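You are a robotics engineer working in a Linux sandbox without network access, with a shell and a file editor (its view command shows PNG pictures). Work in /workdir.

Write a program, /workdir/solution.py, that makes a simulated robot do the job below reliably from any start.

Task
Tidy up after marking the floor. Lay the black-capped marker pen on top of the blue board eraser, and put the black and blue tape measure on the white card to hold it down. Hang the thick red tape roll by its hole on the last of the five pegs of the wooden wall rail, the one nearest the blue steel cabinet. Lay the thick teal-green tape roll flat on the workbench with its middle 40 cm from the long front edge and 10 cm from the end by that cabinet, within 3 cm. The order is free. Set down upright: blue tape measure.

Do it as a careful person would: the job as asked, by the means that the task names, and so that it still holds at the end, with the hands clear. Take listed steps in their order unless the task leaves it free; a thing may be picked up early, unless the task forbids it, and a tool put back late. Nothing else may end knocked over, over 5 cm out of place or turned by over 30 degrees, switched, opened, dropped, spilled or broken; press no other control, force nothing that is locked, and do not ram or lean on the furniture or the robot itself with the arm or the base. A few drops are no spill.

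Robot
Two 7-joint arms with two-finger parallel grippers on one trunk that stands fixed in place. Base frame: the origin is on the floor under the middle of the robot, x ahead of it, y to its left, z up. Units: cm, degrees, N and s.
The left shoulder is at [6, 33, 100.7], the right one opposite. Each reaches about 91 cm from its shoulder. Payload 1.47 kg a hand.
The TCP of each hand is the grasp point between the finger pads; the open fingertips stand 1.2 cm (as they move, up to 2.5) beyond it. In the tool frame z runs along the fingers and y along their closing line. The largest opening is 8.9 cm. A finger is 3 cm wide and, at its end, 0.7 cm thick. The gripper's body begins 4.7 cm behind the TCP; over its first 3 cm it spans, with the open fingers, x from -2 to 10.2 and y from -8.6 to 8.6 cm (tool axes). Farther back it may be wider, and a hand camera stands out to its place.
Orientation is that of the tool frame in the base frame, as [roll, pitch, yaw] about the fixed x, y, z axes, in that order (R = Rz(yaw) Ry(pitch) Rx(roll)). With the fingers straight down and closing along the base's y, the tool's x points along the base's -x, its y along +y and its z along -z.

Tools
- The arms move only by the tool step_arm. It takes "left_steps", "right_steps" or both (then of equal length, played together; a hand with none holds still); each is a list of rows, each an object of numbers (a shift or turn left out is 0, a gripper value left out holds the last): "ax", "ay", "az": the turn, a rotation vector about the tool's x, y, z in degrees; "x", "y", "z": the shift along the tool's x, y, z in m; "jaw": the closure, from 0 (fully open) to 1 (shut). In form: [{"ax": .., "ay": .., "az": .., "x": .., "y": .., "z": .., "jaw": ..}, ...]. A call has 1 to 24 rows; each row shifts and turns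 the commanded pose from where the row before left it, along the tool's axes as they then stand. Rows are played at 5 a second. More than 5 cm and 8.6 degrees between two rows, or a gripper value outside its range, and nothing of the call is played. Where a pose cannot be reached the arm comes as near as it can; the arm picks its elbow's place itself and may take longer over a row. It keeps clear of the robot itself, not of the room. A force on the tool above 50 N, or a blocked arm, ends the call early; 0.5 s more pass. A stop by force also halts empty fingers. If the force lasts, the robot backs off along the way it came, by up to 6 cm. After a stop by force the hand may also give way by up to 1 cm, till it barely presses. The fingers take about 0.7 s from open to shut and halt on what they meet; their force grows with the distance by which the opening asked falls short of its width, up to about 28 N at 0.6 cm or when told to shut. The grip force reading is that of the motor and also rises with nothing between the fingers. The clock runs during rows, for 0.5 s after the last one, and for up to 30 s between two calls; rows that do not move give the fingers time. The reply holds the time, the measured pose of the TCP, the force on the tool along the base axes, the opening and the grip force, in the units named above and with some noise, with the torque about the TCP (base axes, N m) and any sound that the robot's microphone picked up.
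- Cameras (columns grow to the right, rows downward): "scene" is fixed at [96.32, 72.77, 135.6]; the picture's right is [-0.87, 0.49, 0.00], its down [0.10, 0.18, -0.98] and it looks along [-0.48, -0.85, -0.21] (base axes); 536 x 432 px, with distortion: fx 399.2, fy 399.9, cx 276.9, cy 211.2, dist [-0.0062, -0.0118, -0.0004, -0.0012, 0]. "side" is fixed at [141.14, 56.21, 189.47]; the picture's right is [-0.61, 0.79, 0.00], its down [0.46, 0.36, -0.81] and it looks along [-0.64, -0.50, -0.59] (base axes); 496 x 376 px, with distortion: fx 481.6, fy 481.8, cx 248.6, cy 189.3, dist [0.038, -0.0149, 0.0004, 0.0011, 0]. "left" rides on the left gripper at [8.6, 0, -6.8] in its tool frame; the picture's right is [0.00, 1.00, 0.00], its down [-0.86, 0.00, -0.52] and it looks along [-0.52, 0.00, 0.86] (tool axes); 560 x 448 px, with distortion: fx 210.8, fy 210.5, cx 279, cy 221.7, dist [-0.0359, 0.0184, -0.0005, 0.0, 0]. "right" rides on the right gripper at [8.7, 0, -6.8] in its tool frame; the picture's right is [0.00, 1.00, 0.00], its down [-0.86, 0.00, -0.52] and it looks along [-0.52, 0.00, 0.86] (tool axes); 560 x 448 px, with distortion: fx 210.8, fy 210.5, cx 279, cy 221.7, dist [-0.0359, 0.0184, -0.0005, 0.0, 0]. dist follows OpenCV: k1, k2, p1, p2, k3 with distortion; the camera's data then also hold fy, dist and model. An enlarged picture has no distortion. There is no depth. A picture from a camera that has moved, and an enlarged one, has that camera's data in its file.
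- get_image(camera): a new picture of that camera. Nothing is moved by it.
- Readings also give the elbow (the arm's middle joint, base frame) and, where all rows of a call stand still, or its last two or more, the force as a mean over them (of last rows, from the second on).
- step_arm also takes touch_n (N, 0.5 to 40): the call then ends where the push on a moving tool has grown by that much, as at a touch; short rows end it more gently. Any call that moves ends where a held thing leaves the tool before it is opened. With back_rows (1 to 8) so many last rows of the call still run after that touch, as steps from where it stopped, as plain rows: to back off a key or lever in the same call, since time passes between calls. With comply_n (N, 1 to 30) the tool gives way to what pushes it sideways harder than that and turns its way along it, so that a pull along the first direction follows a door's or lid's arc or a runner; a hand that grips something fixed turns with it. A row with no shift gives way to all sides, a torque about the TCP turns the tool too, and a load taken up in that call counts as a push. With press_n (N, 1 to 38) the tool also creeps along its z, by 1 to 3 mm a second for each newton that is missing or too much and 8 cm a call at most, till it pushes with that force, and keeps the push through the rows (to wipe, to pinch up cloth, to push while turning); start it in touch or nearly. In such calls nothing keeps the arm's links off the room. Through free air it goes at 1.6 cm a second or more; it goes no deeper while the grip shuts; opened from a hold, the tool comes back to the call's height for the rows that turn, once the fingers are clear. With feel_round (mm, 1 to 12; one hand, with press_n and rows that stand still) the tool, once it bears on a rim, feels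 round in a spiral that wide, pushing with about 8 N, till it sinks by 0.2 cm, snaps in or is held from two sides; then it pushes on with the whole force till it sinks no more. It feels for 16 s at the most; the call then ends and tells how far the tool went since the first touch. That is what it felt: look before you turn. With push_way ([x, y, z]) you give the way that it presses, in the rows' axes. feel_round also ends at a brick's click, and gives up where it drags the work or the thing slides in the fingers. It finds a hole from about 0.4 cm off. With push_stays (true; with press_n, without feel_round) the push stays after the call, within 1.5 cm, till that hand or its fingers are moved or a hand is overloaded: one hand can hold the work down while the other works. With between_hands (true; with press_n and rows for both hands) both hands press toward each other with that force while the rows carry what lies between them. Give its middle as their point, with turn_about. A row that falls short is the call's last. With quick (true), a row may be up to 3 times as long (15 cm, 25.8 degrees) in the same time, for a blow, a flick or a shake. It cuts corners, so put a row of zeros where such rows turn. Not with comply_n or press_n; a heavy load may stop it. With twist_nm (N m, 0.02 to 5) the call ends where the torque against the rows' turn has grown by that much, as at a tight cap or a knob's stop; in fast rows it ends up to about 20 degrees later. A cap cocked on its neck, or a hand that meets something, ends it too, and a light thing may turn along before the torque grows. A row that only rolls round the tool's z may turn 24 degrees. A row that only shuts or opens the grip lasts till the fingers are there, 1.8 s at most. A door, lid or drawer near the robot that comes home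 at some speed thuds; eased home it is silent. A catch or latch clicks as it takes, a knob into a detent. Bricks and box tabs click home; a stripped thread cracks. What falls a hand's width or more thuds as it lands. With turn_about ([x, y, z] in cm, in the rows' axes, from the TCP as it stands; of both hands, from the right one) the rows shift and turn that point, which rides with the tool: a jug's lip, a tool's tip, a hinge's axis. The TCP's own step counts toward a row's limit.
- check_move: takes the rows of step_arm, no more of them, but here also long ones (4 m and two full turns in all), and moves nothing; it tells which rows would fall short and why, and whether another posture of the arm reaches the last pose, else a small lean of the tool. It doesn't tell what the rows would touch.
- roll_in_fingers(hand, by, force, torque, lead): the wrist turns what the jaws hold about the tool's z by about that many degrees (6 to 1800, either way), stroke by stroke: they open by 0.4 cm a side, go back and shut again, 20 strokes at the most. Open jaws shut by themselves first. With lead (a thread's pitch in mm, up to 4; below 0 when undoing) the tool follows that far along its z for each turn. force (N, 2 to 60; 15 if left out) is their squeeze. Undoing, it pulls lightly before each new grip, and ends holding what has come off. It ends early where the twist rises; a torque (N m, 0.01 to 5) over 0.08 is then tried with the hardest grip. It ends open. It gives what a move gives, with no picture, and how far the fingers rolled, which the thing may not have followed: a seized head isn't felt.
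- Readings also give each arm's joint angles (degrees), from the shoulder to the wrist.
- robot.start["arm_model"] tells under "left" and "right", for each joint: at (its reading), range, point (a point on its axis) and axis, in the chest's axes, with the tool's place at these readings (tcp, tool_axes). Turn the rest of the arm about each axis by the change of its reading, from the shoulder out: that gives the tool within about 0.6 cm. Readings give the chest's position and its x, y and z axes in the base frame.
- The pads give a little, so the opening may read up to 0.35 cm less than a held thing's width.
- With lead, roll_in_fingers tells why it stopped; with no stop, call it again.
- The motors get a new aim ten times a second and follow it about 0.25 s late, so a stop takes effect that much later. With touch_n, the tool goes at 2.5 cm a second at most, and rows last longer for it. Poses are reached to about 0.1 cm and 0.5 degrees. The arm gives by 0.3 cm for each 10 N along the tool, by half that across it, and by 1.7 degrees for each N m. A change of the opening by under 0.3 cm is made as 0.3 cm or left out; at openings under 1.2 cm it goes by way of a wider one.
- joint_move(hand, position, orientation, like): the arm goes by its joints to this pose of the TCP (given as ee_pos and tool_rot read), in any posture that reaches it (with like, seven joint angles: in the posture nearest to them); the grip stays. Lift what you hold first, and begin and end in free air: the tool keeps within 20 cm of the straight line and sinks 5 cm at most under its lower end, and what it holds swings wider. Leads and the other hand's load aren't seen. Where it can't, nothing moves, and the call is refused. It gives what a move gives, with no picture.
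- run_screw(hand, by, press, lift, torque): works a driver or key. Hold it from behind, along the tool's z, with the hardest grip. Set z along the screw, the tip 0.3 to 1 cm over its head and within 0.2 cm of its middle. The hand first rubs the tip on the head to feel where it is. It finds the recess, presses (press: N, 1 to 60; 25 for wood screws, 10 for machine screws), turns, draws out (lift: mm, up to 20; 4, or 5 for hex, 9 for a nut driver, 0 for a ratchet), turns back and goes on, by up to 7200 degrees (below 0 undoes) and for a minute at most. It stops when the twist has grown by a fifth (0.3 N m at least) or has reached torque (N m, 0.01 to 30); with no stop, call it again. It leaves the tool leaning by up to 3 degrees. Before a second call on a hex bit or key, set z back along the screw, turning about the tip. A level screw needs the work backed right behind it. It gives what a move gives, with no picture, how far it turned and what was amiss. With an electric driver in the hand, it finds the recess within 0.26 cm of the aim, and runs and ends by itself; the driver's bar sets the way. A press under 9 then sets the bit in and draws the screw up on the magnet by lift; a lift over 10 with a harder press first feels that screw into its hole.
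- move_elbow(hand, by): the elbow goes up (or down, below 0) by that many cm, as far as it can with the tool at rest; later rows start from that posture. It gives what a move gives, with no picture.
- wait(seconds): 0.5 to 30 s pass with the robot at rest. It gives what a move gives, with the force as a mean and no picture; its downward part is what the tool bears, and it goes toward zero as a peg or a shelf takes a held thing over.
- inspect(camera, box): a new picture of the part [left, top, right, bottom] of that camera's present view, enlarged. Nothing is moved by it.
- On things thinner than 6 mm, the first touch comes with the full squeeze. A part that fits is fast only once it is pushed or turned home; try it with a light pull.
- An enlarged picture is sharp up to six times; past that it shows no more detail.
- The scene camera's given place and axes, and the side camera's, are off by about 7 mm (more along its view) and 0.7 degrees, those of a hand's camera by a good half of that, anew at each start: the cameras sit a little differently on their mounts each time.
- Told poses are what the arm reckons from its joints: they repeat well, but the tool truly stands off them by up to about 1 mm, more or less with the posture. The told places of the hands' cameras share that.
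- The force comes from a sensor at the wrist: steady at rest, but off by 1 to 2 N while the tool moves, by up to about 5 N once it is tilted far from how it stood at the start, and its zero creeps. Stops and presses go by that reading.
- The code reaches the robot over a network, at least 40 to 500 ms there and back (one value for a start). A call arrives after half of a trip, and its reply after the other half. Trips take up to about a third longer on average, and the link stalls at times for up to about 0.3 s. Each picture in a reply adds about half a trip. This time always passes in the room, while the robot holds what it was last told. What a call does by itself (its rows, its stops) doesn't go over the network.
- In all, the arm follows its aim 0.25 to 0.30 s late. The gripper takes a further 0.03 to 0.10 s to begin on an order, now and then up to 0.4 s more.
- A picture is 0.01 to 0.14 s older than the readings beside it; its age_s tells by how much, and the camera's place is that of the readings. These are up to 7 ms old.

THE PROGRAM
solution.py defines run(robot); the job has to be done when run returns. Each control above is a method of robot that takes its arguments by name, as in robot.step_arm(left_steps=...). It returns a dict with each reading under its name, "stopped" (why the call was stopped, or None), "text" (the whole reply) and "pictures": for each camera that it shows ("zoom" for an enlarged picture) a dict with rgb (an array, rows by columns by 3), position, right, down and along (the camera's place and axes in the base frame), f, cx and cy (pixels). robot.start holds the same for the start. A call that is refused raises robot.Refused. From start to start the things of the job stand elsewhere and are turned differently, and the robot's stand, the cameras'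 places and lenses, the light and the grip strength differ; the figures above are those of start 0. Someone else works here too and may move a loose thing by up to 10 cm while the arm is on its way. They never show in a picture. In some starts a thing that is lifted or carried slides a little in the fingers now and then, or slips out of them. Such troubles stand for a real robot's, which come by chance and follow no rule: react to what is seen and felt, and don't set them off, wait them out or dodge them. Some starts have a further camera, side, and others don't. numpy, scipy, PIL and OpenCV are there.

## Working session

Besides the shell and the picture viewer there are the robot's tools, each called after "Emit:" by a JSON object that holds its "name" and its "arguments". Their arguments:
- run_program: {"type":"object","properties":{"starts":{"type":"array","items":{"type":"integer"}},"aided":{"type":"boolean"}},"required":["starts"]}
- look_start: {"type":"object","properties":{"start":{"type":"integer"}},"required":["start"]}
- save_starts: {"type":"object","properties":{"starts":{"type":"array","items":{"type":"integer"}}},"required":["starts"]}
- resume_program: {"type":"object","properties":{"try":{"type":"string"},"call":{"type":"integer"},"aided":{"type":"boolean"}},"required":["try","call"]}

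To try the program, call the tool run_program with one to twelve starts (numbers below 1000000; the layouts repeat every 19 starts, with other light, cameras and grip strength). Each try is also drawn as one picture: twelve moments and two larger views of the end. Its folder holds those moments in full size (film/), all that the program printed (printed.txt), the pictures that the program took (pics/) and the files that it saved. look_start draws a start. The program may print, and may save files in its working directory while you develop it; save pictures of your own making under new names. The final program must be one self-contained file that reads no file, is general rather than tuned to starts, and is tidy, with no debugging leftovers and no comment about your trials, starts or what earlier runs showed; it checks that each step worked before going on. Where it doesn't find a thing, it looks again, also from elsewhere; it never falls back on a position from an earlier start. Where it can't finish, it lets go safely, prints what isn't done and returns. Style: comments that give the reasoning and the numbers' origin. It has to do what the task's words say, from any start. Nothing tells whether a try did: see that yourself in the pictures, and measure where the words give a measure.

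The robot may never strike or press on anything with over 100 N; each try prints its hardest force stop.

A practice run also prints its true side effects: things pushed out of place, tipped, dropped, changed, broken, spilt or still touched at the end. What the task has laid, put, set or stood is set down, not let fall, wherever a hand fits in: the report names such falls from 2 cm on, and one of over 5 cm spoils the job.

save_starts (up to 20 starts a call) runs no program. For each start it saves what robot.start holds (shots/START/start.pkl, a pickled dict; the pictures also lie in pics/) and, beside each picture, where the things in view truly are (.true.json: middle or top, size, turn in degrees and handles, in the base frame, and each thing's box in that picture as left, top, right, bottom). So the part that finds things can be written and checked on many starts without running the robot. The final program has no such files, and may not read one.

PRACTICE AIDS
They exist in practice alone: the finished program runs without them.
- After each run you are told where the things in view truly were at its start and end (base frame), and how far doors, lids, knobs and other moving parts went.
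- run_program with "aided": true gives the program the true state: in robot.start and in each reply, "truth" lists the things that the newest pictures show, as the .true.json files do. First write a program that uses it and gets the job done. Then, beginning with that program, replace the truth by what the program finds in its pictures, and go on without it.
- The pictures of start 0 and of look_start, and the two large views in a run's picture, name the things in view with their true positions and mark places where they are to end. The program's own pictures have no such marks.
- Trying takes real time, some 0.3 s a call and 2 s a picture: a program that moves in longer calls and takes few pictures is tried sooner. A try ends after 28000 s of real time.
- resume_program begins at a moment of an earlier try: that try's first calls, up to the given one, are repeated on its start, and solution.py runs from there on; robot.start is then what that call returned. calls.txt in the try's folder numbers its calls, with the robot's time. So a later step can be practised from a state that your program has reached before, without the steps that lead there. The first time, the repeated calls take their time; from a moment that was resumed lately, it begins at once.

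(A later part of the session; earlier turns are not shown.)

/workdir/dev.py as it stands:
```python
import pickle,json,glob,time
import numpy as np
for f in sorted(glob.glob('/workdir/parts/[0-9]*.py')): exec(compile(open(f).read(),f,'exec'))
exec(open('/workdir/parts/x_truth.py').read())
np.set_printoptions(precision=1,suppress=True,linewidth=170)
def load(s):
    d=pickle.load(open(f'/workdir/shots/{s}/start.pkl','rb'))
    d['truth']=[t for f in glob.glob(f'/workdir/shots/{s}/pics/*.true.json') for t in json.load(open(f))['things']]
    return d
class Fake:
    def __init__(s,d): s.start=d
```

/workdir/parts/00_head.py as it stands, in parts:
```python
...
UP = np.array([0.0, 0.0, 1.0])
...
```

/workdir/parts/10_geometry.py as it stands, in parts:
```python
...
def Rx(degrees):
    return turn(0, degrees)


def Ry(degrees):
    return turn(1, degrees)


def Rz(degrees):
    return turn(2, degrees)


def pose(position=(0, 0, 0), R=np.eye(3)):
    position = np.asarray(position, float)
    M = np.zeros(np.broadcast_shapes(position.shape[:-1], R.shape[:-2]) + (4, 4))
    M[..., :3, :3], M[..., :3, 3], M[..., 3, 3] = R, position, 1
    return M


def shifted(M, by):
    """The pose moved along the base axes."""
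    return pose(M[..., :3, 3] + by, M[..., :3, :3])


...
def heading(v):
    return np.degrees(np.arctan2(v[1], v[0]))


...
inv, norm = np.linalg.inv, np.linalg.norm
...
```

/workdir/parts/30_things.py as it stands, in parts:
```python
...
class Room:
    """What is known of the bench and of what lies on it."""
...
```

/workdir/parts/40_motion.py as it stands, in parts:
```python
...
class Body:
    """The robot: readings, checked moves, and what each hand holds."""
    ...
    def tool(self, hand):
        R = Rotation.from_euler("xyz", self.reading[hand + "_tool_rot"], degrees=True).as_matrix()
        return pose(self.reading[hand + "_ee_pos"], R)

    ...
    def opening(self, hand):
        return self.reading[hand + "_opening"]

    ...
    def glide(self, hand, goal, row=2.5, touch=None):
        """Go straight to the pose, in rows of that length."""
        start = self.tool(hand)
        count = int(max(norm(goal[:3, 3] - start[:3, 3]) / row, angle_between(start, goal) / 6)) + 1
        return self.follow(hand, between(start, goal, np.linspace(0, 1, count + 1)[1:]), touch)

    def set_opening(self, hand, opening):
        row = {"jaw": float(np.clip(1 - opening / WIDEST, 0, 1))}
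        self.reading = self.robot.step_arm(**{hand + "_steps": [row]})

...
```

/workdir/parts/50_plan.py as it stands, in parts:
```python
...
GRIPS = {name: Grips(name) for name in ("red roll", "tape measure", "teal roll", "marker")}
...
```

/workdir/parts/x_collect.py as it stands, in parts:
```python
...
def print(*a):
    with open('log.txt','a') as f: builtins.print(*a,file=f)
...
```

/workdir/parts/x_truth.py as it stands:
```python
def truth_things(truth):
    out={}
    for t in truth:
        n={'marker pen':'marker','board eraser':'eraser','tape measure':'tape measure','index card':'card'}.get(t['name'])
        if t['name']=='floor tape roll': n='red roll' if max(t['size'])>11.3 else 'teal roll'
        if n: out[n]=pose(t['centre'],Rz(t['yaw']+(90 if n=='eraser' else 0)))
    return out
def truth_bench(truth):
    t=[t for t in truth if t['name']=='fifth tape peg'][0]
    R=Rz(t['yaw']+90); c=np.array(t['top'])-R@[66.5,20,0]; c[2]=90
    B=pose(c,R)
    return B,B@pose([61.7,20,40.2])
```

Emit:
{"name": "run_program", "arguments": {"starts": [3,11,12,13,14,16,24,26,27,34,36,37], "aided": true}}

```text
start 3: the program crashed; ended at 29 s after 17 calls; force stops 0; side effects: none; picture: runs/010_start3/film.png
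truly, at the start (base frame, cm): marker pen middle [36.5, 2.4, 90.9], turned -130.0 degrees; board eraser middle [52.0, 1.2, 91.5], turned 16.0 degrees; tape measure middle [50.4, -14.2, 93.3], turned -160.0 degrees; index card middle [69.6, 5.8, 90.1], turned -50.0 degrees; floor tape roll middle [70.1, -14.7, 92.5], turned 176.0 degrees; fifth tape peg top [89.4, -32.9, 130.6], turned -135.0 degrees; floor tape roll middle [55.8, 19.7, 92.5], turned 57.0 degrees; workbench top top [143.2, 44.2, 90.0], turned 135.0 degrees; rubber stamp middle [44.5, -37.5, 93.8], turned -135.0 degrees; lid middle [51.6, -70.0, 108.3], turned 135.0 degrees
truly, at the end (base frame, cm): marker pen middle [36.5, 2.4, 90.9], turned -130.0 degrees; board eraser middle [52.0, 1.2, 91.5], turned 16.0 degrees; tape measure middle [50.4, -14.2, 93.3], turned -160.0 degrees; index card middle [69.6, 5.8, 90.1], turned -50.0 degrees; floor tape roll middle [70.1, -14.7, 92.5], turned 176.0 degrees; fifth tape peg top [89.4, -32.9, 130.6], turned -135.0 degrees; floor tape roll middle [55.8, 19.7, 92.5], turned 57.0 degrees; equipment cleaner bottle trigger middle [117.1, -5.9, 112.5], turned to -0.0 degrees (shut 0.0, open 20.0); equipment cleaner bottle middle [114.6, -8.5, 103.5], turned -135.0 degrees; scrubbing brush middle [94.3, 8.0, 94.2], turned -140.0 degrees
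truly, parts that move: first aid cabinet door turns from 0 (shut) to 105 (open) degrees: 0 at the start, 0 to 0 on the way, 0 at the end; equipment cleaner bottle trigger turns from 0 (shut) to 20 (open) degrees: -0 at the start, -0 to -0 on the way, -0 at the end
Traceback (most recent call last):
  File "solution.py", line 919, in run
    job.find_peg()
    ~~~~~~~~~~~~^^
  File "solution.py", line 744, in find_peg
    views = [self.look_at_wall(self.room.on_bench(66, 20, 40), side) for side in (0,25,-25)]
             ~~~~~~~~~~~~~~~~~^^^^^^^^^^^^^^^^^^^^^^^^^^^^^^^^^^^^^^
  File "solution.py", line 722, in look_at_wall
    return self.look(target, self.room.bench[:3, :3] @ Rz(off - from_left) @ Ry(90), (off / 6) ** 2, 29)
           ~~~~~~~~~^^^^^^^^^^^^^^^^^^^^^^^^^^^^^^^^^^^^^^^^^^^^^^^^^^^^^^^^^^^^^^^^^^^^^^^^^^^^^^^^^^^^
  File "solution.py", line 709, in look
    self.body.travel(hand, q)
    ~~~~~~~~~~~~~~~~^^^^^^^^^
  File "solution.py", line 493, in travel
    for q in self.route(hand, goal):
             ~~~~~~~~~~^^^^^^^^^^^^
  File "solution.py", line 459, in route
    raise Trouble(f"no free way for the {hand} arm")
<run_path>.Trouble: no free way for the right arm

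start 11: the program ran to its end; ended at 175 s after 103 calls; force stops 0; side effects: none; picture: runs/010_start11/film.png
truly, at the start (base frame, cm): marker pen middle [42.9, -0.7, 90.9], turned 49.0 degrees; board eraser middle [51.8, -11.8, 91.5], turned 132.0 degrees; tape measure middle [58.4, -16.9, 93.3], turned -59.0 degrees; index card middle [79.5, 11.5, 90.1], turned -112.0 degrees; floor tape roll middle [74.2, -14.6, 92.5], turned -134.0 degrees; fifth tape peg top [89.4, -32.9, 130.6], turned -135.0 degrees; floor tape roll middle [52.8, 14.3, 92.5], turned 25.0 degrees; workbench top top [143.2, 44.2, 90.0], turned 135.0 degrees
truly, at the end (base frame, cm): marker pen middle [51.9, -12.0, 93.9], turned 41.0 degrees; board eraser middle [51.8, -11.8, 91.5], turned 132.0 degrees; tape measure middle [79.6, 11.6, 93.6], turned -22.0 degrees; index card middle [79.6, 11.5, 90.1], turned -112.0 degrees; floor tape roll middle [88.6, -32.0, 126.9], turned -42.0 degrees; fifth tape peg top [89.4, -32.9, 130.6], turned -135.0 degrees; floor tape roll middle [63.6, -21.2, 92.5], turned -14.0 degrees; lid middle [51.6, -70.0, 108.3], turned 135.0 degrees; first aid cabinet door middle [40.0, -74.1, 148.0], turned to 0.0 degrees (shut 0.0, open 105.0); rubber stamp middle [44.5, -37.5, 93.8], turned -135.0 degrees; drink bottle middle [51.6, -70.0, 99.4], turned 135.0 degrees
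truly, parts that move: first aid cabinet door turns from 0 (shut) to 105 (open) degrees: 0 at the start, 0 to 0 on the way, 0 at the end; equipment cleaner bottle trigger turns from 0 (shut) to 20 (open) degrees: -0 at the start, -0 to -0 on the way, -0 at the end; top drawer slides from 0 (shut) to 455 (open) mm: 0 at the start, 0 to 0 on the way, 0 at the end; second drawer slides from 0 (shut) to 455 (open) mm: 0 at the start, 0 to 0 on the way, 0 at the end

start 12: the program ran to its end; ended at 164 s after 98 calls; force stops 0; side effects: none; picture: runs/010_start12/film.png
truly, at the start (base frame, cm): marker pen middle [25.0, 27.3, 90.9], turned -70.0 degrees; board eraser middle [38.1, 27.8, 91.5], turned -107.0 degrees; tape measure middle [49.9, 32.0, 93.3], turned -9.0 degrees; index card middle [57.6, 45.2, 90.1], turned -37.0 degrees; floor tape roll middle [61.3, 30.2, 92.5], turned 176.0 degrees; fifth tape peg top [86.5, 40.0, 130.6], turned -90.0 degrees; floor tape roll middle [31.4, 44.4, 92.5], turned -162.0 degrees; workbench top top [70.0, 132.5, 90.0], turned -180.0 degrees
truly, at the end (base frame, cm): marker pen middle [38.1, 27.7, 93.9], turned -17.0 degrees; board eraser middle [38.1, 27.8, 91.5], turned -107.0 degrees; tape measure middle [57.6, 45.2, 93.6], turned -22.0 degrees; index card middle [57.6, 45.2, 90.1], turned -37.0 degrees; floor tape roll middle [85.9, 40.0, 126.9], turned -142.0 degrees; fifth tape peg top [86.5, 40.0, 130.6], turned -90.0 degrees; floor tape roll middle [60.0, 30.0, 92.5], turned 119.0 degrees
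truly, parts that move: equipment cleaner bottle trigger turns from 0 (shut) to 20 (open) degrees: -0 at the start, -0 to -0 on the way, -0 at the end

start 13: the program ran to its end; ended at 209 s after 112 calls; force stops 0; side effects: none; picture: runs/010_start13/film.png
truly, at the start (base frame, cm): marker pen middle [25.2, 22.6, 90.9], turned 162.0 degrees; board eraser middle [43.1, 25.4, 91.5], turned 99.0 degrees; tape measure middle [65.3, 18.3, 93.3], turned 42.0 degrees; index card middle [46.6, 61.2, 90.1], turned -38.0 degrees; floor tape roll middle [60.2, 30.4, 92.5], turned 0.0 degrees; fifth tape peg top [86.5, 35.0, 130.6], turned -90.0 degrees; floor tape roll middle [52.4, 46.7, 92.5], turned 116.0 degrees; workbench top top [70.0, 127.5, 90.0], turned -180.0 degrees
truly, at the end (base frame, cm): marker pen middle [43.1, 25.6, 93.9], turned -171.0 degrees; board eraser middle [43.1, 25.4, 91.5], turned 99.0 degrees; tape measure middle [46.7, 61.3, 93.6], turned 142.0 degrees; index card middle [46.6, 61.2, 90.1], turned -38.0 degrees; floor tape roll middle [85.3, 35.0, 127.0], turned 87.0 degrees; fifth tape peg top [86.5, 35.0, 130.6], turned -90.0 degrees; floor tape roll middle [60.0, 25.1, 92.5], turned 76.0 degrees
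truly, parts that move: equipment cleaner bottle trigger turns from 0 (shut) to 20 (open) degrees: -0 at the start, -0 to -0 on the way, -0 at the end; second drawer slides from 0 (shut) to 455 (open) mm: 0 at the start, 0 to 0 on the way, 0 at the end; top drawer slides from 0 (shut) to 455 (open) mm: 0 at the start, 0 to 0 on the way, 0 at the end

start 14: the program ran to its end; ended at 195 s after 109 calls; force stops 0; side effects: none; picture: runs/010_start14/film.png
truly, at the start (base frame, cm): marker pen middle [42.6, -5.4, 90.9], turned 44.0 degrees; board eraser middle [49.9, -8.7, 91.5], turned 135.0 degrees; tape measure middle [57.8, -18.2, 93.3], turned 69.0 degrees; index card middle [79.6, -10.5, 90.1], turned -9.0 degrees; floor tape roll middle [68.3, -23.6, 92.5], turned 134.0 degrees; fifth tape peg top [93.0, -36.4, 130.6], turned -135.0 degrees; floor tape roll middle [55.4, 9.8, 92.5], turned 85.0 degrees; workbench top top [146.7, 40.7, 90.0], turned 135.0 degrees
truly, at the end (base frame, cm): marker pen middle [49.9, -8.8, 93.9], turned 45.0 degrees; board eraser middle [49.9, -8.7, 91.5], turned 135.0 degrees; tape measure middle [80.5, -10.3, 93.6], turned -172.0 degrees; index card middle [79.6, -10.5, 90.1], turned -9.0 degrees; floor tape roll middle [92.2, -35.5, 127.0], turned 53.0 degrees; fifth tape peg top [93.0, -36.4, 130.6], turned -135.0 degrees; floor tape roll middle [67.1, -24.7, 92.5], turned 31.0 degrees; workbench top top [146.7, 40.7, 90.0], turned 135.0 degrees; rubber stamp middle [48.1, -41.0, 93.8], turned -135.0 degrees; lid middle [55.2, -73.5, 108.3], turned 135.0 degrees; first aid cabinet door middle [43.6, -77.6, 148.0], turned to 0.0 degrees (shut 0.0, open 105.0)
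truly, parts that move: first aid cabinet door turns from 0 (shut) to 105 (open) degrees: 0 at the start, 0 to 0 on the way, 0 at the end; equipment cleaner bottle trigger turns from 0 (shut) to 20 (open) degrees: -0 at the start, -0 to -0 on the way, -0 at the end

start 16: the program ran to its end; ended at 205 s after 119 calls; force stops 0; side effects: none; picture: runs/010_start16/film.png
truly, at the start (base frame, cm): marker pen middle [22.7, 26.7, 90.9], turned 66.0 degrees; board eraser middle [36.5, 24.1, 91.5], turned -180.0 degrees; tape measure middle [55.6, 21.9, 93.3], turned -172.0 degrees; index card middle [45.8, 34.1, 90.1], turned -164.0 degrees; floor tape roll middle [61.5, 35.1, 92.5], turned -16.0 degrees; fifth tape peg top [86.5, 35.0, 130.6], turned -90.0 degrees; floor tape roll middle [44.7, 52.9, 92.5], turned 177.0 degrees; workbench top top [70.0, 127.5, 90.0], turned -180.0 degrees
truly, at the end (base frame, cm): marker pen middle [22.7, 26.7, 90.9], turned 66.0 degrees; board eraser middle [36.5, 24.1, 91.5], turned -180.0 degrees; tape measure middle [45.8, 34.0, 93.6], turned -164.0 degrees; index card middle [45.8, 34.1, 90.1], turned -163.0 degrees; floor tape roll middle [85.3, 34.9, 127.0], turned -88.0 degrees; fifth tape peg top [86.5, 35.0, 130.6], turned -90.0 degrees; floor tape roll middle [60.0, 24.9, 92.5], turned 133.0 degrees
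truly, parts that move: equipment cleaner bottle trigger turns from 0 (shut) to 20 (open) degrees: -0 at the start, -0 to -0 on the way, -0 at the end; second drawer slides from 0 (shut) to 455 (open) mm: 0 at the start, 0 to 0 on the way, 0 at the end; first aid cabinet door turns from 0 (shut) to 105 (open) degrees: 0 at the start, 0 to 0 on the way, 0 at the end

start 24: the program ran to its end; ended at 157 s after 102 calls; force stops 0; side effects: none; picture: runs/010_start24/film.png
truly, at the start (base frame, cm): marker pen middle [39.2, 2.8, 90.9], turned -27.0 degrees; board eraser middle [47.4, -10.7, 91.5], turned 35.0 degrees; tape measure middle [69.1, -12.2, 93.3], turned -21.0 degrees; index card middle [78.8, -6.3, 90.1], turned -25.0 degrees; floor tape roll middle [63.4, -26.8, 92.5], turned -8.0 degrees; fifth tape peg top [85.9, -36.4, 130.6], turned -135.0 degrees; floor tape roll middle [52.0, 9.1, 92.5], turned -129.0 degrees
truly, at the end (base frame, cm): marker pen middle [47.4, -10.8, 93.9], turned -56.0 degrees; board eraser middle [47.4, -10.8, 91.5], turned 35.0 degrees; tape measure middle [78.8, -6.3, 93.6], turned 5.0 degrees; index card middle [78.8, -6.3, 90.1], turned -25.0 degrees; floor tape roll middle [85.1, -35.6, 127.0], turned 47.0 degrees; fifth tape peg top [85.9, -36.4, 130.6], turned -135.0 degrees; floor tape roll middle [60.1, -24.7, 92.5], turned 166.0 degrees; lid middle [48.1, -73.5, 108.3], turned 135.0 degrees; rubber stamp middle [41.0, -41.0, 93.8], turned -135.0 degrees; first aid cabinet door middle [36.5, -77.6, 148.0], turned to 0.0 degrees (shut 0.0, open 105.0); drink bottle middle [48.1, -73.5, 99.4], turned 135.0 degrees
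truly, parts that move: equipment cleaner bottle trigger turns from 0 (shut) to 20 (open) degrees: -0 at the start, -0 to -0 on the way, -0 at the end; top drawer slides from 0 (shut) to 455 (open) mm: 0 at the start, 0 to 0 on the way, 0 at the end; second drawer slides from 0 (shut) to 455 (open) mm: 0 at the start, 0 to 0 on the way, 0 at the end; kitchen scale tare button slides from 0 (shut) to 2 (open) mm: -0 at the start, -0 to -0 on the way, -0 at the end; first aid cabinet door turns from 0 (shut) to 105 (open) degrees: 0 at the start, 0 to 0 on the way, 0 at the end

start 26: the program ran to its end; ended at 164 s after 97 calls; force stops 0; side effects: none; picture: runs/010_start26/film.png
truly, at the start (base frame, cm): marker pen middle [35.4, -0.1, 90.9], turned 132.0 degrees; board eraser middle [43.1, 1.5, 91.5], turned -122.0 degrees; tape measure middle [52.8, -27.3, 93.3], turned -137.0 degrees; index card middle [63.6, 0.8, 90.1], turned 81.0 degrees; floor tape roll middle [65.8, -21.4, 92.5], turned -67.0 degrees; fifth tape peg top [85.9, -36.4, 130.6], turned -135.0 degrees; floor tape roll middle [53.0, 11.7, 92.5], turned 60.0 degrees
truly, at the end (base frame, cm): marker pen middle [43.1, 1.6, 93.9], turned 148.0 degrees; board eraser middle [43.1, 1.5, 91.5], turned -122.0 degrees; tape measure middle [63.6, 0.9, 93.6], turned 81.0 degrees; index card middle [63.6, 0.8, 90.1], turned 81.0 degrees; floor tape roll middle [85.1, -35.6, 126.9], turned -72.0 degrees; fifth tape peg top [85.9, -36.4, 130.6], turned -135.0 degrees; floor tape roll middle [59.9, -24.8, 92.5], turned -1.0 degrees; workbench top top [139.7, 40.7, 90.0], turned 135.0 degrees; rubber stamp middle [41.0, -41.0, 93.8], turned -135.0 degrees; lid middle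 [48.1, -73.5, 108.3], turned 135.0 degrees; first aid cabinet door middle [36.5, -77.6, 148.0], turned to 0.0 degrees (shut 0.0, open 105.0); drink bottle middle [48.1, -73.5, 99.4], turned 135.0 degrees
truly, parts that move: first aid cabinet door turns from 0 (shut) to 105 (open) degrees: 0 at the start, 0 to 0 on the way, 0 at the end; equipment cleaner bottle trigger turns from 0 (shut) to 20 (open) degrees: -0 at the start, -0 to -0 on the way, -0 at the end; second drawer slides from 0 (shut) to 455 (open) mm: 0 at the start, 0 to 0 on the way, 0 at the end; top drawer slides from 0 (shut) to 455 (open) mm: 0 at the start, 0 to 0 on the way, 0 at the end

start 27: the program ran to its end; ended at 188 s after 111 calls; force stops 0; side effects: none; picture: runs/010_start27/film.png
truly, at the start (base frame, cm): marker pen middle [44.8, 5.4, 90.9], turned -134.0 degrees; board eraser middle [51.0, -19.4, 91.5], turned 47.0 degrees; tape measure middle [57.1, -14.3, 93.3], turned 127.0 degrees; index card middle [80.0, 2.8, 90.1], turned -114.0 degrees; floor tape roll middle [67.5, -23.4, 92.5], turned -124.0 degrees; fifth tape peg top [93.0, -36.4, 130.6], turned -135.0 degrees; floor tape roll middle [60.5, 3.1, 92.5], turned 97.0 degrees; workbench top top [146.7, 40.7, 90.0], turned 135.0 degrees
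truly, at the end (base frame, cm): marker pen middle [51.1, -19.3, 93.9], turned 137.0 degrees; board eraser middle [51.0, -19.4, 91.5], turned 47.0 degrees; tape measure middle [80.0, 2.8, 93.6], turned 156.0 degrees; index card middle [80.0, 2.8, 90.1], turned -114.0 degrees; floor tape roll middle [92.0, -35.4, 127.0], turned -82.0 degrees; fifth tape peg top [93.0, -36.4, 130.6], turned -135.0 degrees; floor tape roll middle [67.2, -24.6, 92.5], turned 76.0 degrees; rubber stamp middle [48.1, -41.0, 93.8], turned -135.0 degrees; lid middle [55.2, -73.5, 108.3], turned 135.0 degrees; first aid cabinet door middle [43.6, -77.6, 148.0], turned to 0.0 degrees (shut 0.0, open 105.0)
truly, parts that move: first aid cabinet door turns from 0 (shut) to 105 (open) degrees: 0 at the start, 0 to 0 on the way, 0 at the end; equipment cleaner bottle trigger turns from 0 (shut) to 20 (open) degrees: -0 at the start, -0 to -0 on the way, -0 at the end

start 34: the program ran to its end; ended at 211 s after 103 calls; force stops 0; side effects: none; picture: runs/010_start34/film.png
truly, at the start (base frame, cm): marker pen middle [39.5, -1.7, 90.9], turned -160.0 degrees; board eraser middle [47.2, -13.3, 91.5], turned 49.0 degrees; tape measure middle [80.6, -22.5, 93.3], turned -99.0 degrees; index card middle [70.7, -6.8, 90.1], turned 109.0 degrees; floor tape roll middle [67.2, -24.7, 92.5], turned -45.0 degrees; fifth tape peg top [93.0, -36.4, 130.6], turned -135.0 degrees; floor tape roll middle [55.2, 9.2, 92.5], turned -89.0 degrees; workbench top top [146.7, 40.7, 90.0], turned 135.0 degrees
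truly, at the end (base frame, cm): marker pen middle [47.3, -13.2, 93.9], turned 139.0 degrees; board eraser middle [47.2, -13.3, 91.5], turned 49.0 degrees; tape measure middle [70.8, -6.8, 93.6], turned -71.0 degrees; index card middle [70.7, -6.8, 90.1], turned 109.0 degrees; floor tape roll middle [92.2, -35.5, 127.0], turned -124.0 degrees; fifth tape peg top [93.0, -36.4, 130.6], turned -135.0 degrees; floor tape roll middle [67.2, -24.8, 92.5], turned -150.0 degrees; workbench top top [146.7, 40.7, 90.0], turned 135.0 degrees; rubber stamp middle [48.1, -41.0, 93.8], turned -135.0 degrees; lid middle [55.2, -73.5, 108.3], turned 135.0 degrees; first aid cabinet door middle [43.6, -77.6, 148.0], turned to 0.0 degrees (shut 0.0, open 105.0)
truly, parts that move: first aid cabinet door turns from 0 (shut) to 105 (open) degrees: 0 at the start, 0 to 0 on the way, 0 at the end; equipment cleaner bottle trigger turns from 0 (shut) to 20 (open) degrees: -0 at the start, -0 to -0 on the way, -0 at the end

start 36: the program ran to its end; ended at 196 s after 103 calls; force stops 0; side effects: none; picture: runs/010_start36/film.png
truly, at the start (base frame, cm): marker pen middle [22.8, 30.6, 90.9], turned 111.0 degrees; board eraser middle [36.5, 34.1, 91.5], turned -180.0 degrees; tape measure middle [45.4, 29.7, 93.3], turned -111.0 degrees; index card middle [44.3, 51.9, 90.1], turned 174.0 degrees; floor tape roll middle [61.6, 33.0, 92.5], turned -151.0 degrees; fifth tape peg top [86.5, 45.0, 130.6], turned -90.0 degrees; floor tape roll middle [27.9, 47.3, 92.5], turned -3.0 degrees; workbench top top [70.0, 137.5, 90.0], turned -180.0 degrees
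truly, at the end (base frame, cm): marker pen middle [36.7, 34.2, 93.9], turned 90.0 degrees; board eraser middle [36.5, 34.1, 91.5], turned -180.0 degrees; tape measure middle [44.4, 51.9, 93.6], turned -36.0 degrees; index card middle [44.3, 51.9, 90.1], turned 174.0 degrees; floor tape roll middle [85.2, 45.1, 127.0], turned 92.0 degrees; fifth tape peg top [86.5, 45.0, 130.6], turned -90.0 degrees; floor tape roll middle [59.9, 35.1, 92.5], turned 14.0 degrees; workbench top top [70.0, 137.5, 90.0], turned -180.0 degrees
truly, parts that move: equipment cleaner bottle trigger turns from 0 (shut) to 20 (open) degrees: -0 at the start, -0 to -0 on the way, -0 at the end; first aid cabinet door turns from 0 (shut) to 105 (open) degrees: 0 at the start, 0 to 0 on the way, 0 at the end

start 37: the program ran to its end; ended at 231 s after 117 calls; force stops 0; side effects: none; picture: runs/010_start37/film.png
truly, at the start (base frame, cm): marker pen middle [40.9, 5.8, 90.9], turned -61.0 degrees; board eraser middle [51.4, -8.3, 91.5], turned 80.0 degrees; tape measure middle [77.8, -8.9, 93.3], turned -41.0 degrees; index card middle [68.7, 2.8, 90.1], turned 35.0 degrees; floor tape roll middle [71.1, -18.2, 92.5], turned 177.0 degrees; fifth tape peg top [93.0, -29.3, 130.6], turned -135.0 degrees; floor tape roll middle [58.9, 15.8, 92.5], turned 41.0 degrees
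truly, at the end (base frame, cm): marker pen middle [51.4, -8.5, 93.9], turned -10.0 degrees; board eraser middle [51.4, -8.3, 91.5], turned 80.0 degrees; tape measure middle [68.8, 2.8, 93.6], turned -10.0 degrees; index card middle [68.7, 2.8, 90.1], turned 35.0 degrees; floor tape roll middle [92.1, -28.4, 127.0], turned -123.0 degrees; fifth tape peg top [93.0, -29.3, 130.6], turned -135.0 degrees; floor tape roll middle [67.3, -17.6, 92.5], turned 1.0 degrees; first aid cabinet door middle [43.6, -70.5, 148.0], turned to 0.0 degrees (shut 0.0, open 105.0); lid middle [55.2, -66.5, 108.3], turned 135.0 degrees; rubber stamp middle [48.1, -33.9, 93.8], turned -135.0 degrees; drink bottle middle [55.2, -66.5, 99.4], turned 135.0 degrees
truly, parts that move: first aid cabinet door turns from 0 (shut) to 105 (open) degrees: 0 at the start, 0 to 0 on the way, 0 at the end; equipment cleaner bottle trigger turns from 0 (shut) to 20 (open) degrees: -0 at the start, -0 to -0 on the way, -0 at the end
```

```bash
cd /workdir; grep -E "TROUBLE|moved|TIPPED|False" runs/010_*/log.txt | sed 's/runs.010_//;s/.log.txt//'; cat runs/010_start3/log.txt; grep -h wall runs/010_start1[1236]/log.txt; tail -8 runs/010_start16/log.txt
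```

```text
start13:  TROUBLE the right arm fell short of its pose
start13:  moved marker [25.2 22.6 90.9] [30.  22.  90.9]
start14:  moved tape measure [ 79.6 -10.6  94.5] [ 80.5 -10.3  93.6]
start16:  TROUBLE the right arm fell short of its pose
start16:  TROUBLE the right arm fell short of its pose
start16:  TROUBLE the right arm fell short of its pose
4s look_down/look left [ 47.8  15.5 134. ] [-47. -24.  27.  96. -21.  69.  43.]
6s look_down/look left [ 61.   -1.9 124. ] [-42.   3.   9.  92.   3.  36.  -4.]
24s look_at_wall/look right [ 76.  -20.2 130.3] [ 26.  12. -17.  84. -22.  20. -83.]
29s look_at_wall/look right [ 82.4 -15.9 129.8] [ 60.  64. -94.  70. -20.   8.   4.]
16s look_at_wall/look right [ 76.  -20.  130.3] [ 27.  17. -17.  68. -18.  41. -96.]
19s look_at_wall/look right [ 80.2 -16.9 130.2] [ 41.  32. -38.  56. -22.  39. -66.]
22s look_at_wall/look right [ 68.  -25.  130.5] [  19.    6.   -9.   73.   -9.   59. -143.]
169s look_at_wall/look right [ 78.4 -18.1 128.3] [ 27.  19. -15.  74. -41.  30. -60.]
17s look_at_wall/look left [ 67.8  40.5 130.4] [-108.  -69.   60.   78.   42.   60.  139.]
24s look_at_wall/look left [ 69.4  47.2 129.8] [-30.  12.  38. 111. -25. -43. -66.]
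32s look_at_wall/look left [ 69.5  32.7 130.3] [-38.  -1.  40.  91. -23.  36. 152.]
162s look_at_wall/look left [ 68.2  43.2 128.6] [   8.    9.    8.   70.  -19.   64. -152.]
18s look_at_wall/look left [ 67.7  37.1 131.2] [-98. -60.  66.  93.  39.  39. 132.]
26s look_at_wall/look left [ 68.5  40.8 128.8] [ 12.  10.  -8. 118.  -7. -56. -59.]
30s look_at_wall/look left [ 68.5  29.1 128.8] [ 28.  11. -29. 118.  12. -56.  62.]
206s look_at_wall/look left [ 68.3  38.1 128.6] [  -1.    7.   11.   74.  -16.   61. -158.]
18s look_at_wall/look left [ 67.7  37.1 131.2] [-99. -60.  66.  93.  40.  39. 132.]
24s look_at_wall/look left [ 68.5  40.9 128.8] [ 14.  10. -10. 118.  -6. -57. -58.]
29s look_at_wall/look left [ 68.6  29.2 128.8] [ 27.  11. -29. 118.  12. -56.  61.]
202s look_at_wall/look left [ 68.3  38.1 128.5] [  -9.    7.   19.   74.  -17.   62. -157.]
166s move/take right [ 23.2  27.1 101. ] [71. 30.  5. 69. -2. 80.  9.]
  TROUBLE the right arm fell short of its pose
175s look_down/look right [ 44.7  36.5 117. ] [60. 36.  2. 58. -4. 38.  3.]
180s move/take right [ 23.1  27.  101. ] [71. 30.  4. 69. -2. 80.  9.]
  TROUBLE the right arm fell short of its pose
189s look_down/look right [ 44.7  36.6 117. ] [60. 36.  2. 56. -3. 39.  2.]
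190s look_down/look right [ 44.7  36.6 117. ] [60. 36.  2. 56. -3. 39.  2.]
202s look_at_wall/look left [ 68.3  38.1 128.5] [  -9.    7.   19.   74.  -17.   62. -157.]
```

```bash
cd /workdir && grep -n -B3 -A3 "TROUBLE" runs/010_start16/log.txt | head -12; awk '$2>150 && $2<176' runs/010_start16/calls.txt; grep -A8 TROUBLE runs/010_start13/log.txt; ls runs/010_start16/film; cat > solution.py <<'E'
def run(robot):
    r=robot.start; print(r['text'][:900])
    for h in ('right',):
        print(robot.check_move(right_steps=[{'z':0.02}]*4)['text'])
    robot.get_image(camera='scene')
E
```

```text
19-137s move/put left [ 56.8  21.9 101.9] [  1.   8. -14.  98.   2.  73.  31.]
20-teal roll in place: True
21-151s move/take right [ 23.3  26.3 101.2] [ 59.  31.  22.  69. -12.  82.  14.]
22:  TROUBLE the right arm fell short of its pose
23-161s look_down/look right [ 44.8  36.5 117. ] [61. 36.  0. 58. -2. 38.  2.]
24-166s move/take right [ 23.2  27.1 101. ] [71. 30.  5. 69. -2. 80.  9.]
25:  TROUBLE the right arm fell short of its pose
26-175s look_down/look right [ 44.7  36.5 117. ] [60. 36.  2. 58. -4. 38.  3.]
27-180s move/take right [ 23.1  27.  101. ] [71. 30.  4. 69. -2. 80.  9.]
28:  TROUBLE the right arm fell short of its pose
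29-189s look_down/look right [ 44.7  36.6 117. ] [60. 36.  2. 56. -3. 39.  2.]
30-190s look_down/look right [ 44.7  36.6 117. ] [60. 36.  2. 56. -3. 39.  2.]
79 150.3 s step_arm
80 151.3 s step_arm
81 151.5 s get_image
82 152.7 s step_arm
83 154.1 s step_arm
84 155.9 s step_arm
85 156.9 s step_arm
86 159.2 s joint_move
87 160.6 s step_arm
88 160.8 s get_image
89 164.6 s step_arm
90 165.6 s step_arm
91 165.8 s get_image
92 167.0 s step_arm
93 168.4 s step_arm
94 170.2 s step_arm
95 171.2 s step_arm
96 173.4 s joint_move
97 174.6 s step_arm
98 174.8 s get_image
  TROUBLE the right arm fell short of its pose
  moved marker [25.2 22.6 90.9] [30.  22.  90.9]
170s look_down/look left [ 44.8  37.4 117.1] [  8. -25.  20. 120. -41.  83.  92.]
175s move/take left [ 30.1  22.1 100.8] [-24. -43.  -0. 146.  -0.  77.  -6.]
182s move/take left [30.  22.  92.7] [-24. -41.  -1. 158.  -1.  63.  -6.]
188s move/put left [ 43.1  25.4 100.8] [-13. -19.   1. 129.   0.  70. -21.]
200s move/put left [ 43.2  25.4 103.7] [-13. -19.   1. 125.   0.  74. -21.]
marker in place: True
202s look_down/look left [ 44.7  36.6 117.1] [ 24. -47. -25. 137.  18.  51. -52.]
00_0s.png
01_15s.png
02_36s.png
03_47s.png
04_70s.png
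05_82s.png
06_101s.png
07_116s.png
08_140s.png
09_157s.png
10_184s.png
11_205s.png
```

```bash
cd /workdir && cat > solution.py <<'E'
def run(robot):
    r=robot.start; print(r['text'][:900])
    print(robot.check_move(right_steps=[{'z':0.01}]*8)['text'])
    print(robot.step_arm(right_steps=[{'z':0.02}]*3)['text'])
    robot.get_image(camera='scene')
E
```

```text
(no output)
```

Emit:
{"name": "resume_program", "arguments": {"try": "010_start16", "call": 93, "aided": true}}

```text
start 16: the program ran to its end; ended at 165 s after 3 calls; force stops 0; side effects: none; picture: runs/011_start16/film.png
truly, at the start (base frame, cm): marker pen middle [22.7, 26.7, 90.9], turned 66.0 degrees; board eraser middle [36.5, 24.1, 91.5], turned -180.0 degrees; tape measure middle [55.6, 21.9, 93.3], turned -172.0 degrees; index card middle [45.8, 34.1, 90.1], turned -164.0 degrees; floor tape roll middle [61.5, 35.1, 92.5], turned -16.0 degrees; fifth tape peg top [86.5, 35.0, 130.6], turned -90.0 degrees; floor tape roll middle [44.7, 52.9, 92.5], turned 177.0 degrees; workbench top top [70.0, 127.5, 90.0], turned -180.0 degrees
truly, at the end (base frame, cm): marker pen middle [22.7, 26.7, 90.9], turned 66.0 degrees; board eraser middle [36.5, 24.1, 91.5], turned -180.0 degrees; tape measure middle [45.9, 34.0, 93.6], turned -164.0 degrees; index card middle [45.8, 34.1, 90.1], turned -163.0 degrees; floor tape roll middle [85.3, 35.0, 127.0], turned -87.0 degrees; fifth tape peg top [86.5, 35.0, 130.6], turned -90.0 degrees; floor tape roll middle [60.0, 24.9, 92.5], turned 133.0 degrees; workbench top top [70.0, 127.5, 90.0], turned -180.0 degrees; top drawer middle [44.9, 47.8, 76.2], slid to 0.0 (shut 0.0, open 45.5); rubber stamp middle [58.0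, 0.0, 93.8], turned -90.0 degrees
truly, parts that move: top drawer slides from 0 (shut) to 455 (open) mm: 0 at the start, 0 to 0 on the way, 0 at the end; second drawer slides from 0 (shut) to 455 (open) mm: 0 at the start, 0 to 0 on the way, 0 at the end; first aid cabinet door turns from 0 (shut) to 105 (open) degrees: 0 at the start, 0 to 0 on the way, 0 at the end
time_s: 163.4
left_ee_pos: [21.85, 51.86, 122.03]
left_tool_rot: [-179.8, 0.1, 19.0]
left_ft_force: [-0.1, 0.0, 0.0]
left_mean force: [0.0, 0.08, 0.01]
left_wrist_torque: [0.0, 0.0, -0.01]
left_opening: 8.87
left_gripper_force: 0.1
left_joint angles: [-47.5, -34.9, -1.1, 105.0, -0.9, 110.0, -29.7]
left_elbow: [-2.51, 23.9, 127.72]
right_ee_pos: [23.2, 27.01, 101.03]
right_tool_rot: [-179.7, -1.2, 65.9]
right_ft_force: [0.2, -0.4, 0.2]
right_mean force: [0.14, -0.26, 0.1]
right_wrist_torque: [0.06, 0.01, 0.01]
right_opening: 5.0
right_gripper_force: 0.0
right_joint angles: [70.5, 30.3, 5.2, 69.0, -2.6, 79.6, 9.5]
right_elbow: [12.01, -14.7, 123.38]
right joints allow a turn about the tool's z of: [130.0, -20.0]
chest position: [0.01, -0.01, 100.69]
chest axes: [[1.0, 0.0, 0.0], [0.0, 1.0, 0.0], [0.0, 0.0, 1.0]]
right hand would fall short: row 4, 5, 6, 7, 8 (row 4: the arm would meet the other arm; short by 1.0 cm and 0.0 degrees; no clear posture reaches the last pose from here; it does with the tool turned by [6.0, 14.0, 0.0] degrees about the base axes)
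time_s: 164.8
left_ee_pos: [21.85, 51.87, 122.03]
left_tool_rot: [-179.8, 0.1, 19.0]
left_ft_force: [-0.1, 0.2, 0.1]
left_wrist_torque: [-0.03, -0.01, 0.0]
left_opening: 8.87
left_gripper_force: 0.1
left_joint angles: [-47.5, -34.9, -1.1, 105.0, -0.9, 110.0, -29.7]
left_elbow: [-2.51, 23.9, 127.72]
right_ee_pos: [23.17, 27.1, 98.29]
right_tool_rot: [-179.7, -1.1, 65.9]
right_ft_force: [0.2, -0.1, 0.1]
right_wrist_torque: [0.01, 0.03, 0.02]
right_opening: 5.0
right_gripper_force: 0.0
right_joint angles: [70.3, 30.3, 5.4, 73.4, -2.7, 75.2, 9.7]
right_elbow: [12.1, -14.69, 123.4]
right hand out of reach, approached as far as the arm can: row 2 (row 2: the arm would meet the other arm; short by 1.3 cm and 0.0 degrees)
right joints allow a turn about the tool's z of: [120.0, 0.0]
chest position: [0.01, -0.01, 100.69]
chest axes: [[1.0, 0.0, 0.0], [0.0, 1.0, 0.0], [0.0, 0.0, 1.0]]
```

```bash
cd /workdir && cat > parts/x_run.py <<'E'
import re
def run(robot):
    room=Room(); room.bench=pose([20,15,90]); b=Body(robot,room); h='right'
    def check(way):
        steps = inv(np.concatenate([b.tool(h)[None], way[:-1]])) @ way
        turns = Rotation.from_matrix(steps[:, :3, :3]).as_rotvec(degrees=True)
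        rows = [dict(zip(("x", "y", "z", "ax", "ay", "az"), map(float, (*step[:3, 3] / 100, *swing)))) for step, swing in zip(steps, turns)]
        return robot.check_move(right_steps=rows)['text']
    b.glide(h,shifted(b.tool(h),[10,-5,3]))
    for op in (5.0,3.4,8.9):
      b.set_opening(h,op)
      for yaw,z,tilt in ((66,92.7,0),(66,97,0),(66,92.7,20),(66,92.7,-20),(-20,92.7,0),(20,92.7,0),(160,92.7,0),(110,92.7,0))[:8 if op==5 else 1]:
        d=np.array([np.cos(np.radians(-20)),np.sin(np.radians(-20)),0]); rs=np.r_[32,np.arange(26,14.9,-0.5)]
        t=check(pose([6,33,z]+rs[:,None]*d,Rz(yaw)@Rx(180)@Ry(tilt)))
        m=re.search(r'row (\d+): ([^;]*)',t)
        print(op,yaw,z,tilt,(rs[int(m[1])-1],m[2]) if m else t)
    G=GRIPS['marker']; at=pose([22.7,26.7,90.9],Rz(66)); b.set_opening(h,3.4); ok=[]
    for i in range(len(G.cost)):
        if G.opening[i]<4:
            M=at@G.tool[i]; t=check(np.array([shifted(M,8*UP),M]))
            if 'every row' in t: ok.append((round(heading(M[:3,0])),round(float(np.degrees(np.arcsin(G.tool[i][0,2])))),float(G.tool[i][0,3])))
    print(ok)
E
cat parts/[0-5]*.py parts/x_run.py > solution.py
```

```text
(no output)
```

Emit:
{"name": "resume_program", "arguments": {"try": "010_start16", "call": 93, "aided": true}}

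```text
start 16: the program ran to its end; ended at 185 s after 65 calls; force stops 0; side effects: none; picture: runs/012_start16/film.png
truly, at the start (base frame, cm): marker pen middle [22.7, 26.7, 90.9], turned 66.0 degrees; board eraser middle [36.5, 24.1, 91.5], turned -180.0 degrees; tape measure middle [55.6, 21.9, 93.3], turned -172.0 degrees; index card middle [45.8, 34.1, 90.1], turned -164.0 degrees; floor tape roll middle [61.5, 35.1, 92.5], turned -16.0 degrees; fifth tape peg top [86.5, 35.0, 130.6], turned -90.0 degrees; floor tape roll middle [44.7, 52.9, 92.5], turned 177.0 degrees; workbench top top [70.0, 127.5, 90.0], turned -180.0 degrees
truly, at the end (base frame, cm): marker pen middle [22.7, 26.7, 90.9], turned 66.0 degrees; board eraser middle [36.5, 24.1, 91.5], turned -180.0 degrees; tape measure middle [45.9, 34.0, 93.6], turned -164.0 degrees; index card middle [45.8, 34.1, 90.1], turned -163.0 degrees; floor tape roll middle [85.3, 35.0, 127.0], turned -87.0 degrees; fifth tape peg top [86.5, 35.0, 130.6], turned -90.0 degrees; floor tape roll middle [60.0, 24.9, 92.5], turned 133.0 degrees; rubber stamp middle [58.0, 0.0, 93.8], turned -90.0 degrees
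5.0 66 92.7 0 (np.float64(18.5), 'the arm would meet the other arm')
5.0 66 97 0 (np.float64(18.5), 'the arm would meet the other arm')
5.0 66 92.7 20 (np.float64(19.5), 'the arm would meet the other arm')
5.0 66 92.7 -20 (np.float64(32.0), 'the arm is stretched')
5.0 -20 92.7 0 (np.float64(18.0), 'the arm would meet the other arm')
5.0 20 92.7 0 (np.float64(18.0), 'the arm would meet the other arm')
5.0 160 92.7 0 (np.float64(23.0), 'the arm would meet the other arm')
5.0 110 92.7 0 (np.float64(18.0), 'the arm would meet the other arm')
3.4 66 92.7 0 (np.float64(17.5), 'the arm would meet the other arm')
8.9 66 92.7 0 (np.float64(20.5), 'the arm would meet the other arm')
[(-114, 0, 2.0), (-114, 0, 4.0), (-114, 10, 4.0), (-114, 20, 4.0), (66, 0, 2.0), (66, 0, 4.0), (66, 10, 4.0), (66, 20, 4.0)]
```

```bash
cd /workdir && cat >> dev.py <<'E'
def dataset(pattern='runs/0[01][09]_start*/data.pkl'):
    out={}
    for f in sorted(glob.glob('/workdir/'+pattern)):
        st,D=pickle.load(open(f,'rb'))
        for d in D: d['pic']['rgb']=cv2.imdecode(d['pic'].pop('png'),1)
        out[int(f.split('start')[1].split('/')[0])]=(st,D)
    return out
def sheet(ims,n,out='/workdir/v/a.png',scale=0.7,labels=None):
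    ims=[cv2.resize(np.ascontiguousarray(a[...,::-1] if a.ndim==3 else np.dstack([a]*3)),None,fx=scale,fy=scale,interpolation=cv2.INTER_AREA) for a in ims]
    for a,l in zip(ims,labels or []): cv2.putText(a,str(l),(4,14),0,0.5,(0,255,255),1)
    while len(ims)%n: ims.append(ims[0]*0)
    cv2.imwrite(out,np.vstack([np.hstack(ims[i:i+n]) for i in range(0,len(ims),n)]))
E
cat > t5.py <<'E'
exec(open('dev.py').read())
S=dataset()
print({s:len(v[1]) for s,v in S.items()})
sheet([v[1][0]['pic']['rgb'][:360] for v in S.values()][:12],3,scale=1,labels=list(S))
E
python t5.py
```

```text
{12: 23, 7: 23, 11: 23, 13: 25, 14: 23, 16: 25, 24: 23, 26: 23, 27: 23, 3: 4, 34: 23, 36: 23, 37: 23}
```

View /workdir/v/a.png

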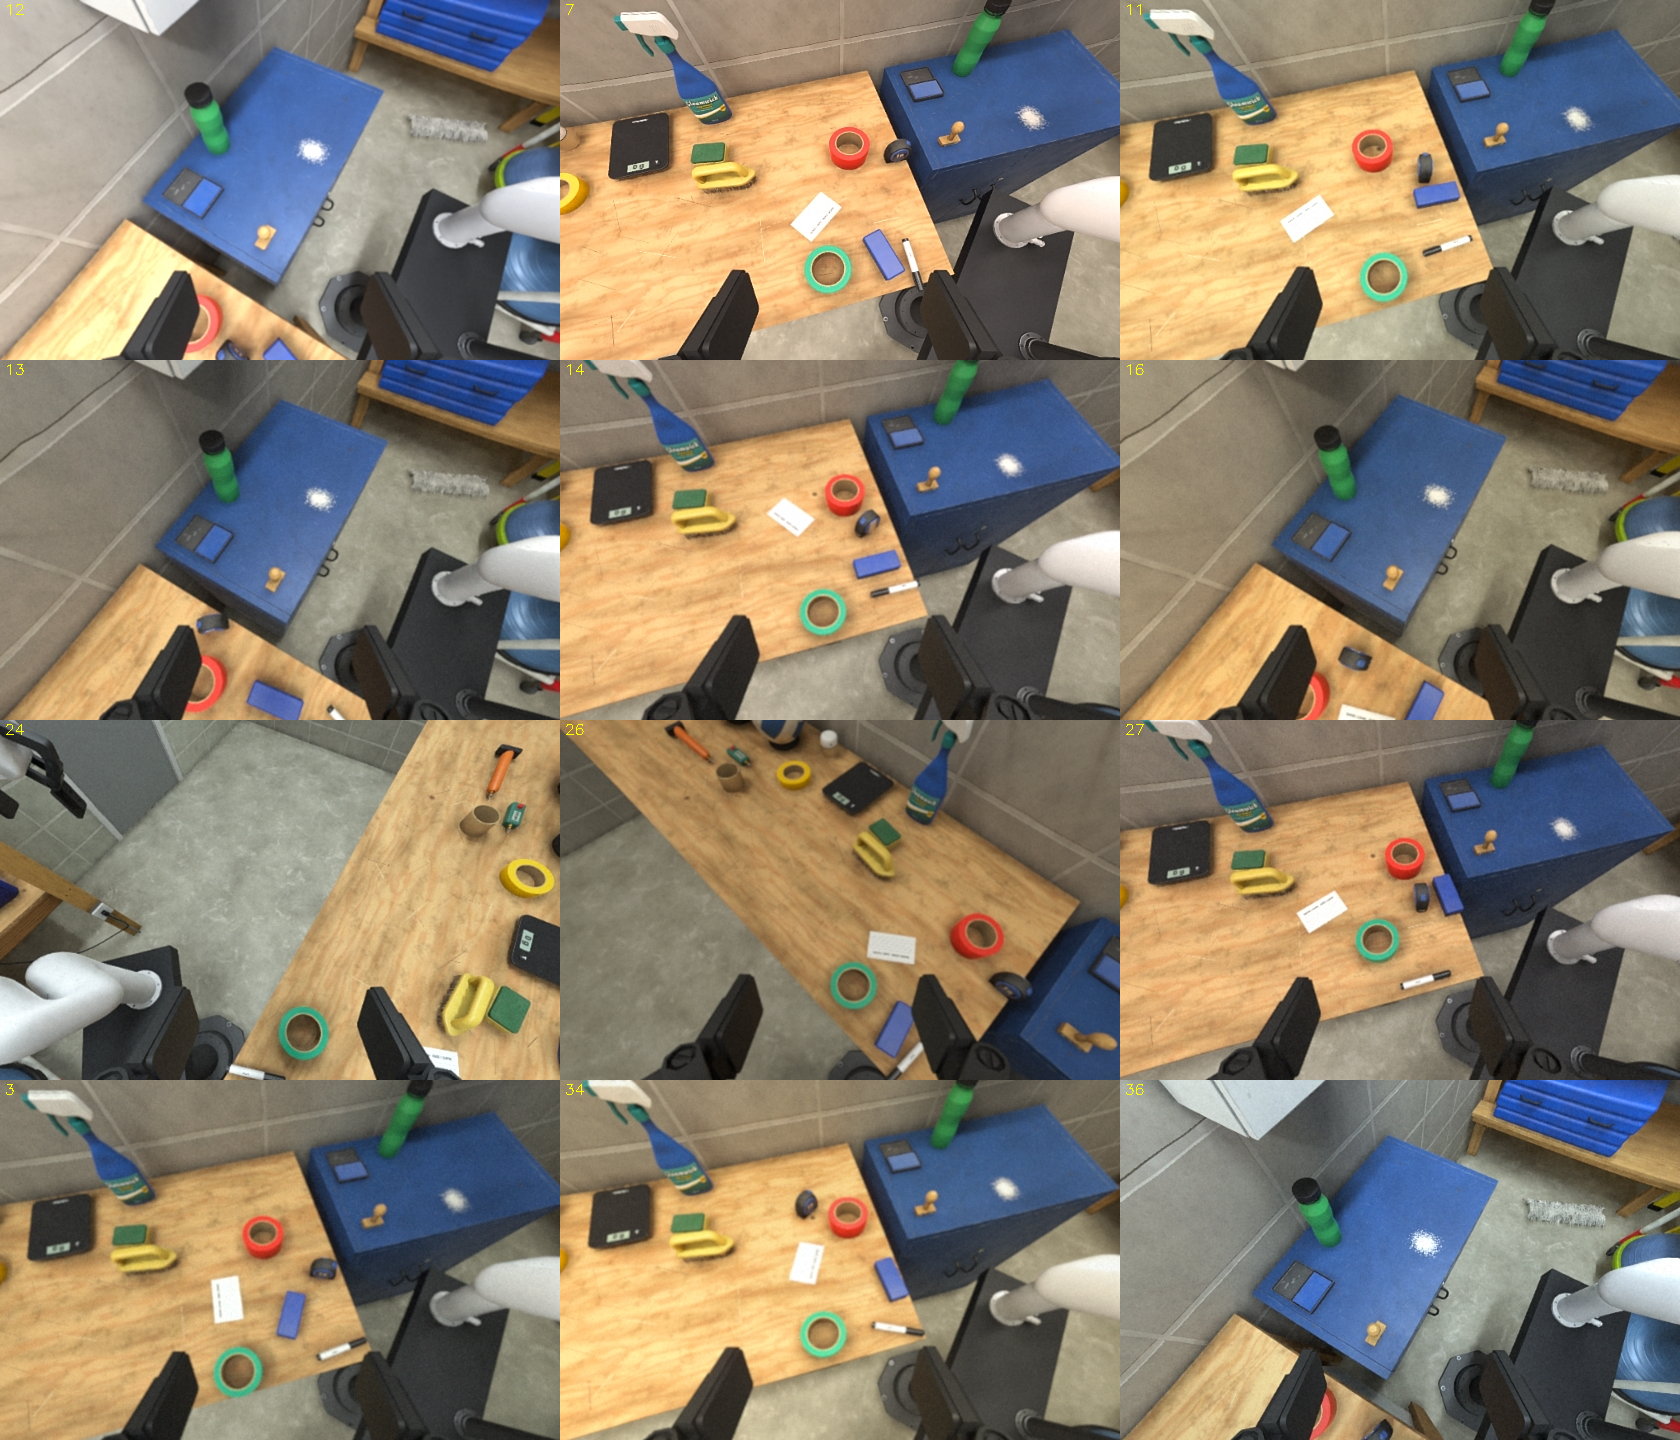

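```bash
cd /workdir && cat > t5.py <<'E'
exec(open('dev.py').read())
S=dataset()
ims=[];lab=[]
for s in (11,24,26):
    D=S[s][1]
    for k in (9,10,11,12,17,18,19,20): ims.append(D[k]['pic']['rgb']); lab.append(f"{s} {k} {D[k]['tag']}")
sheet(ims,4,scale=0.72,labels=lab)
E
python t5.py
```

```text
(no output)
```

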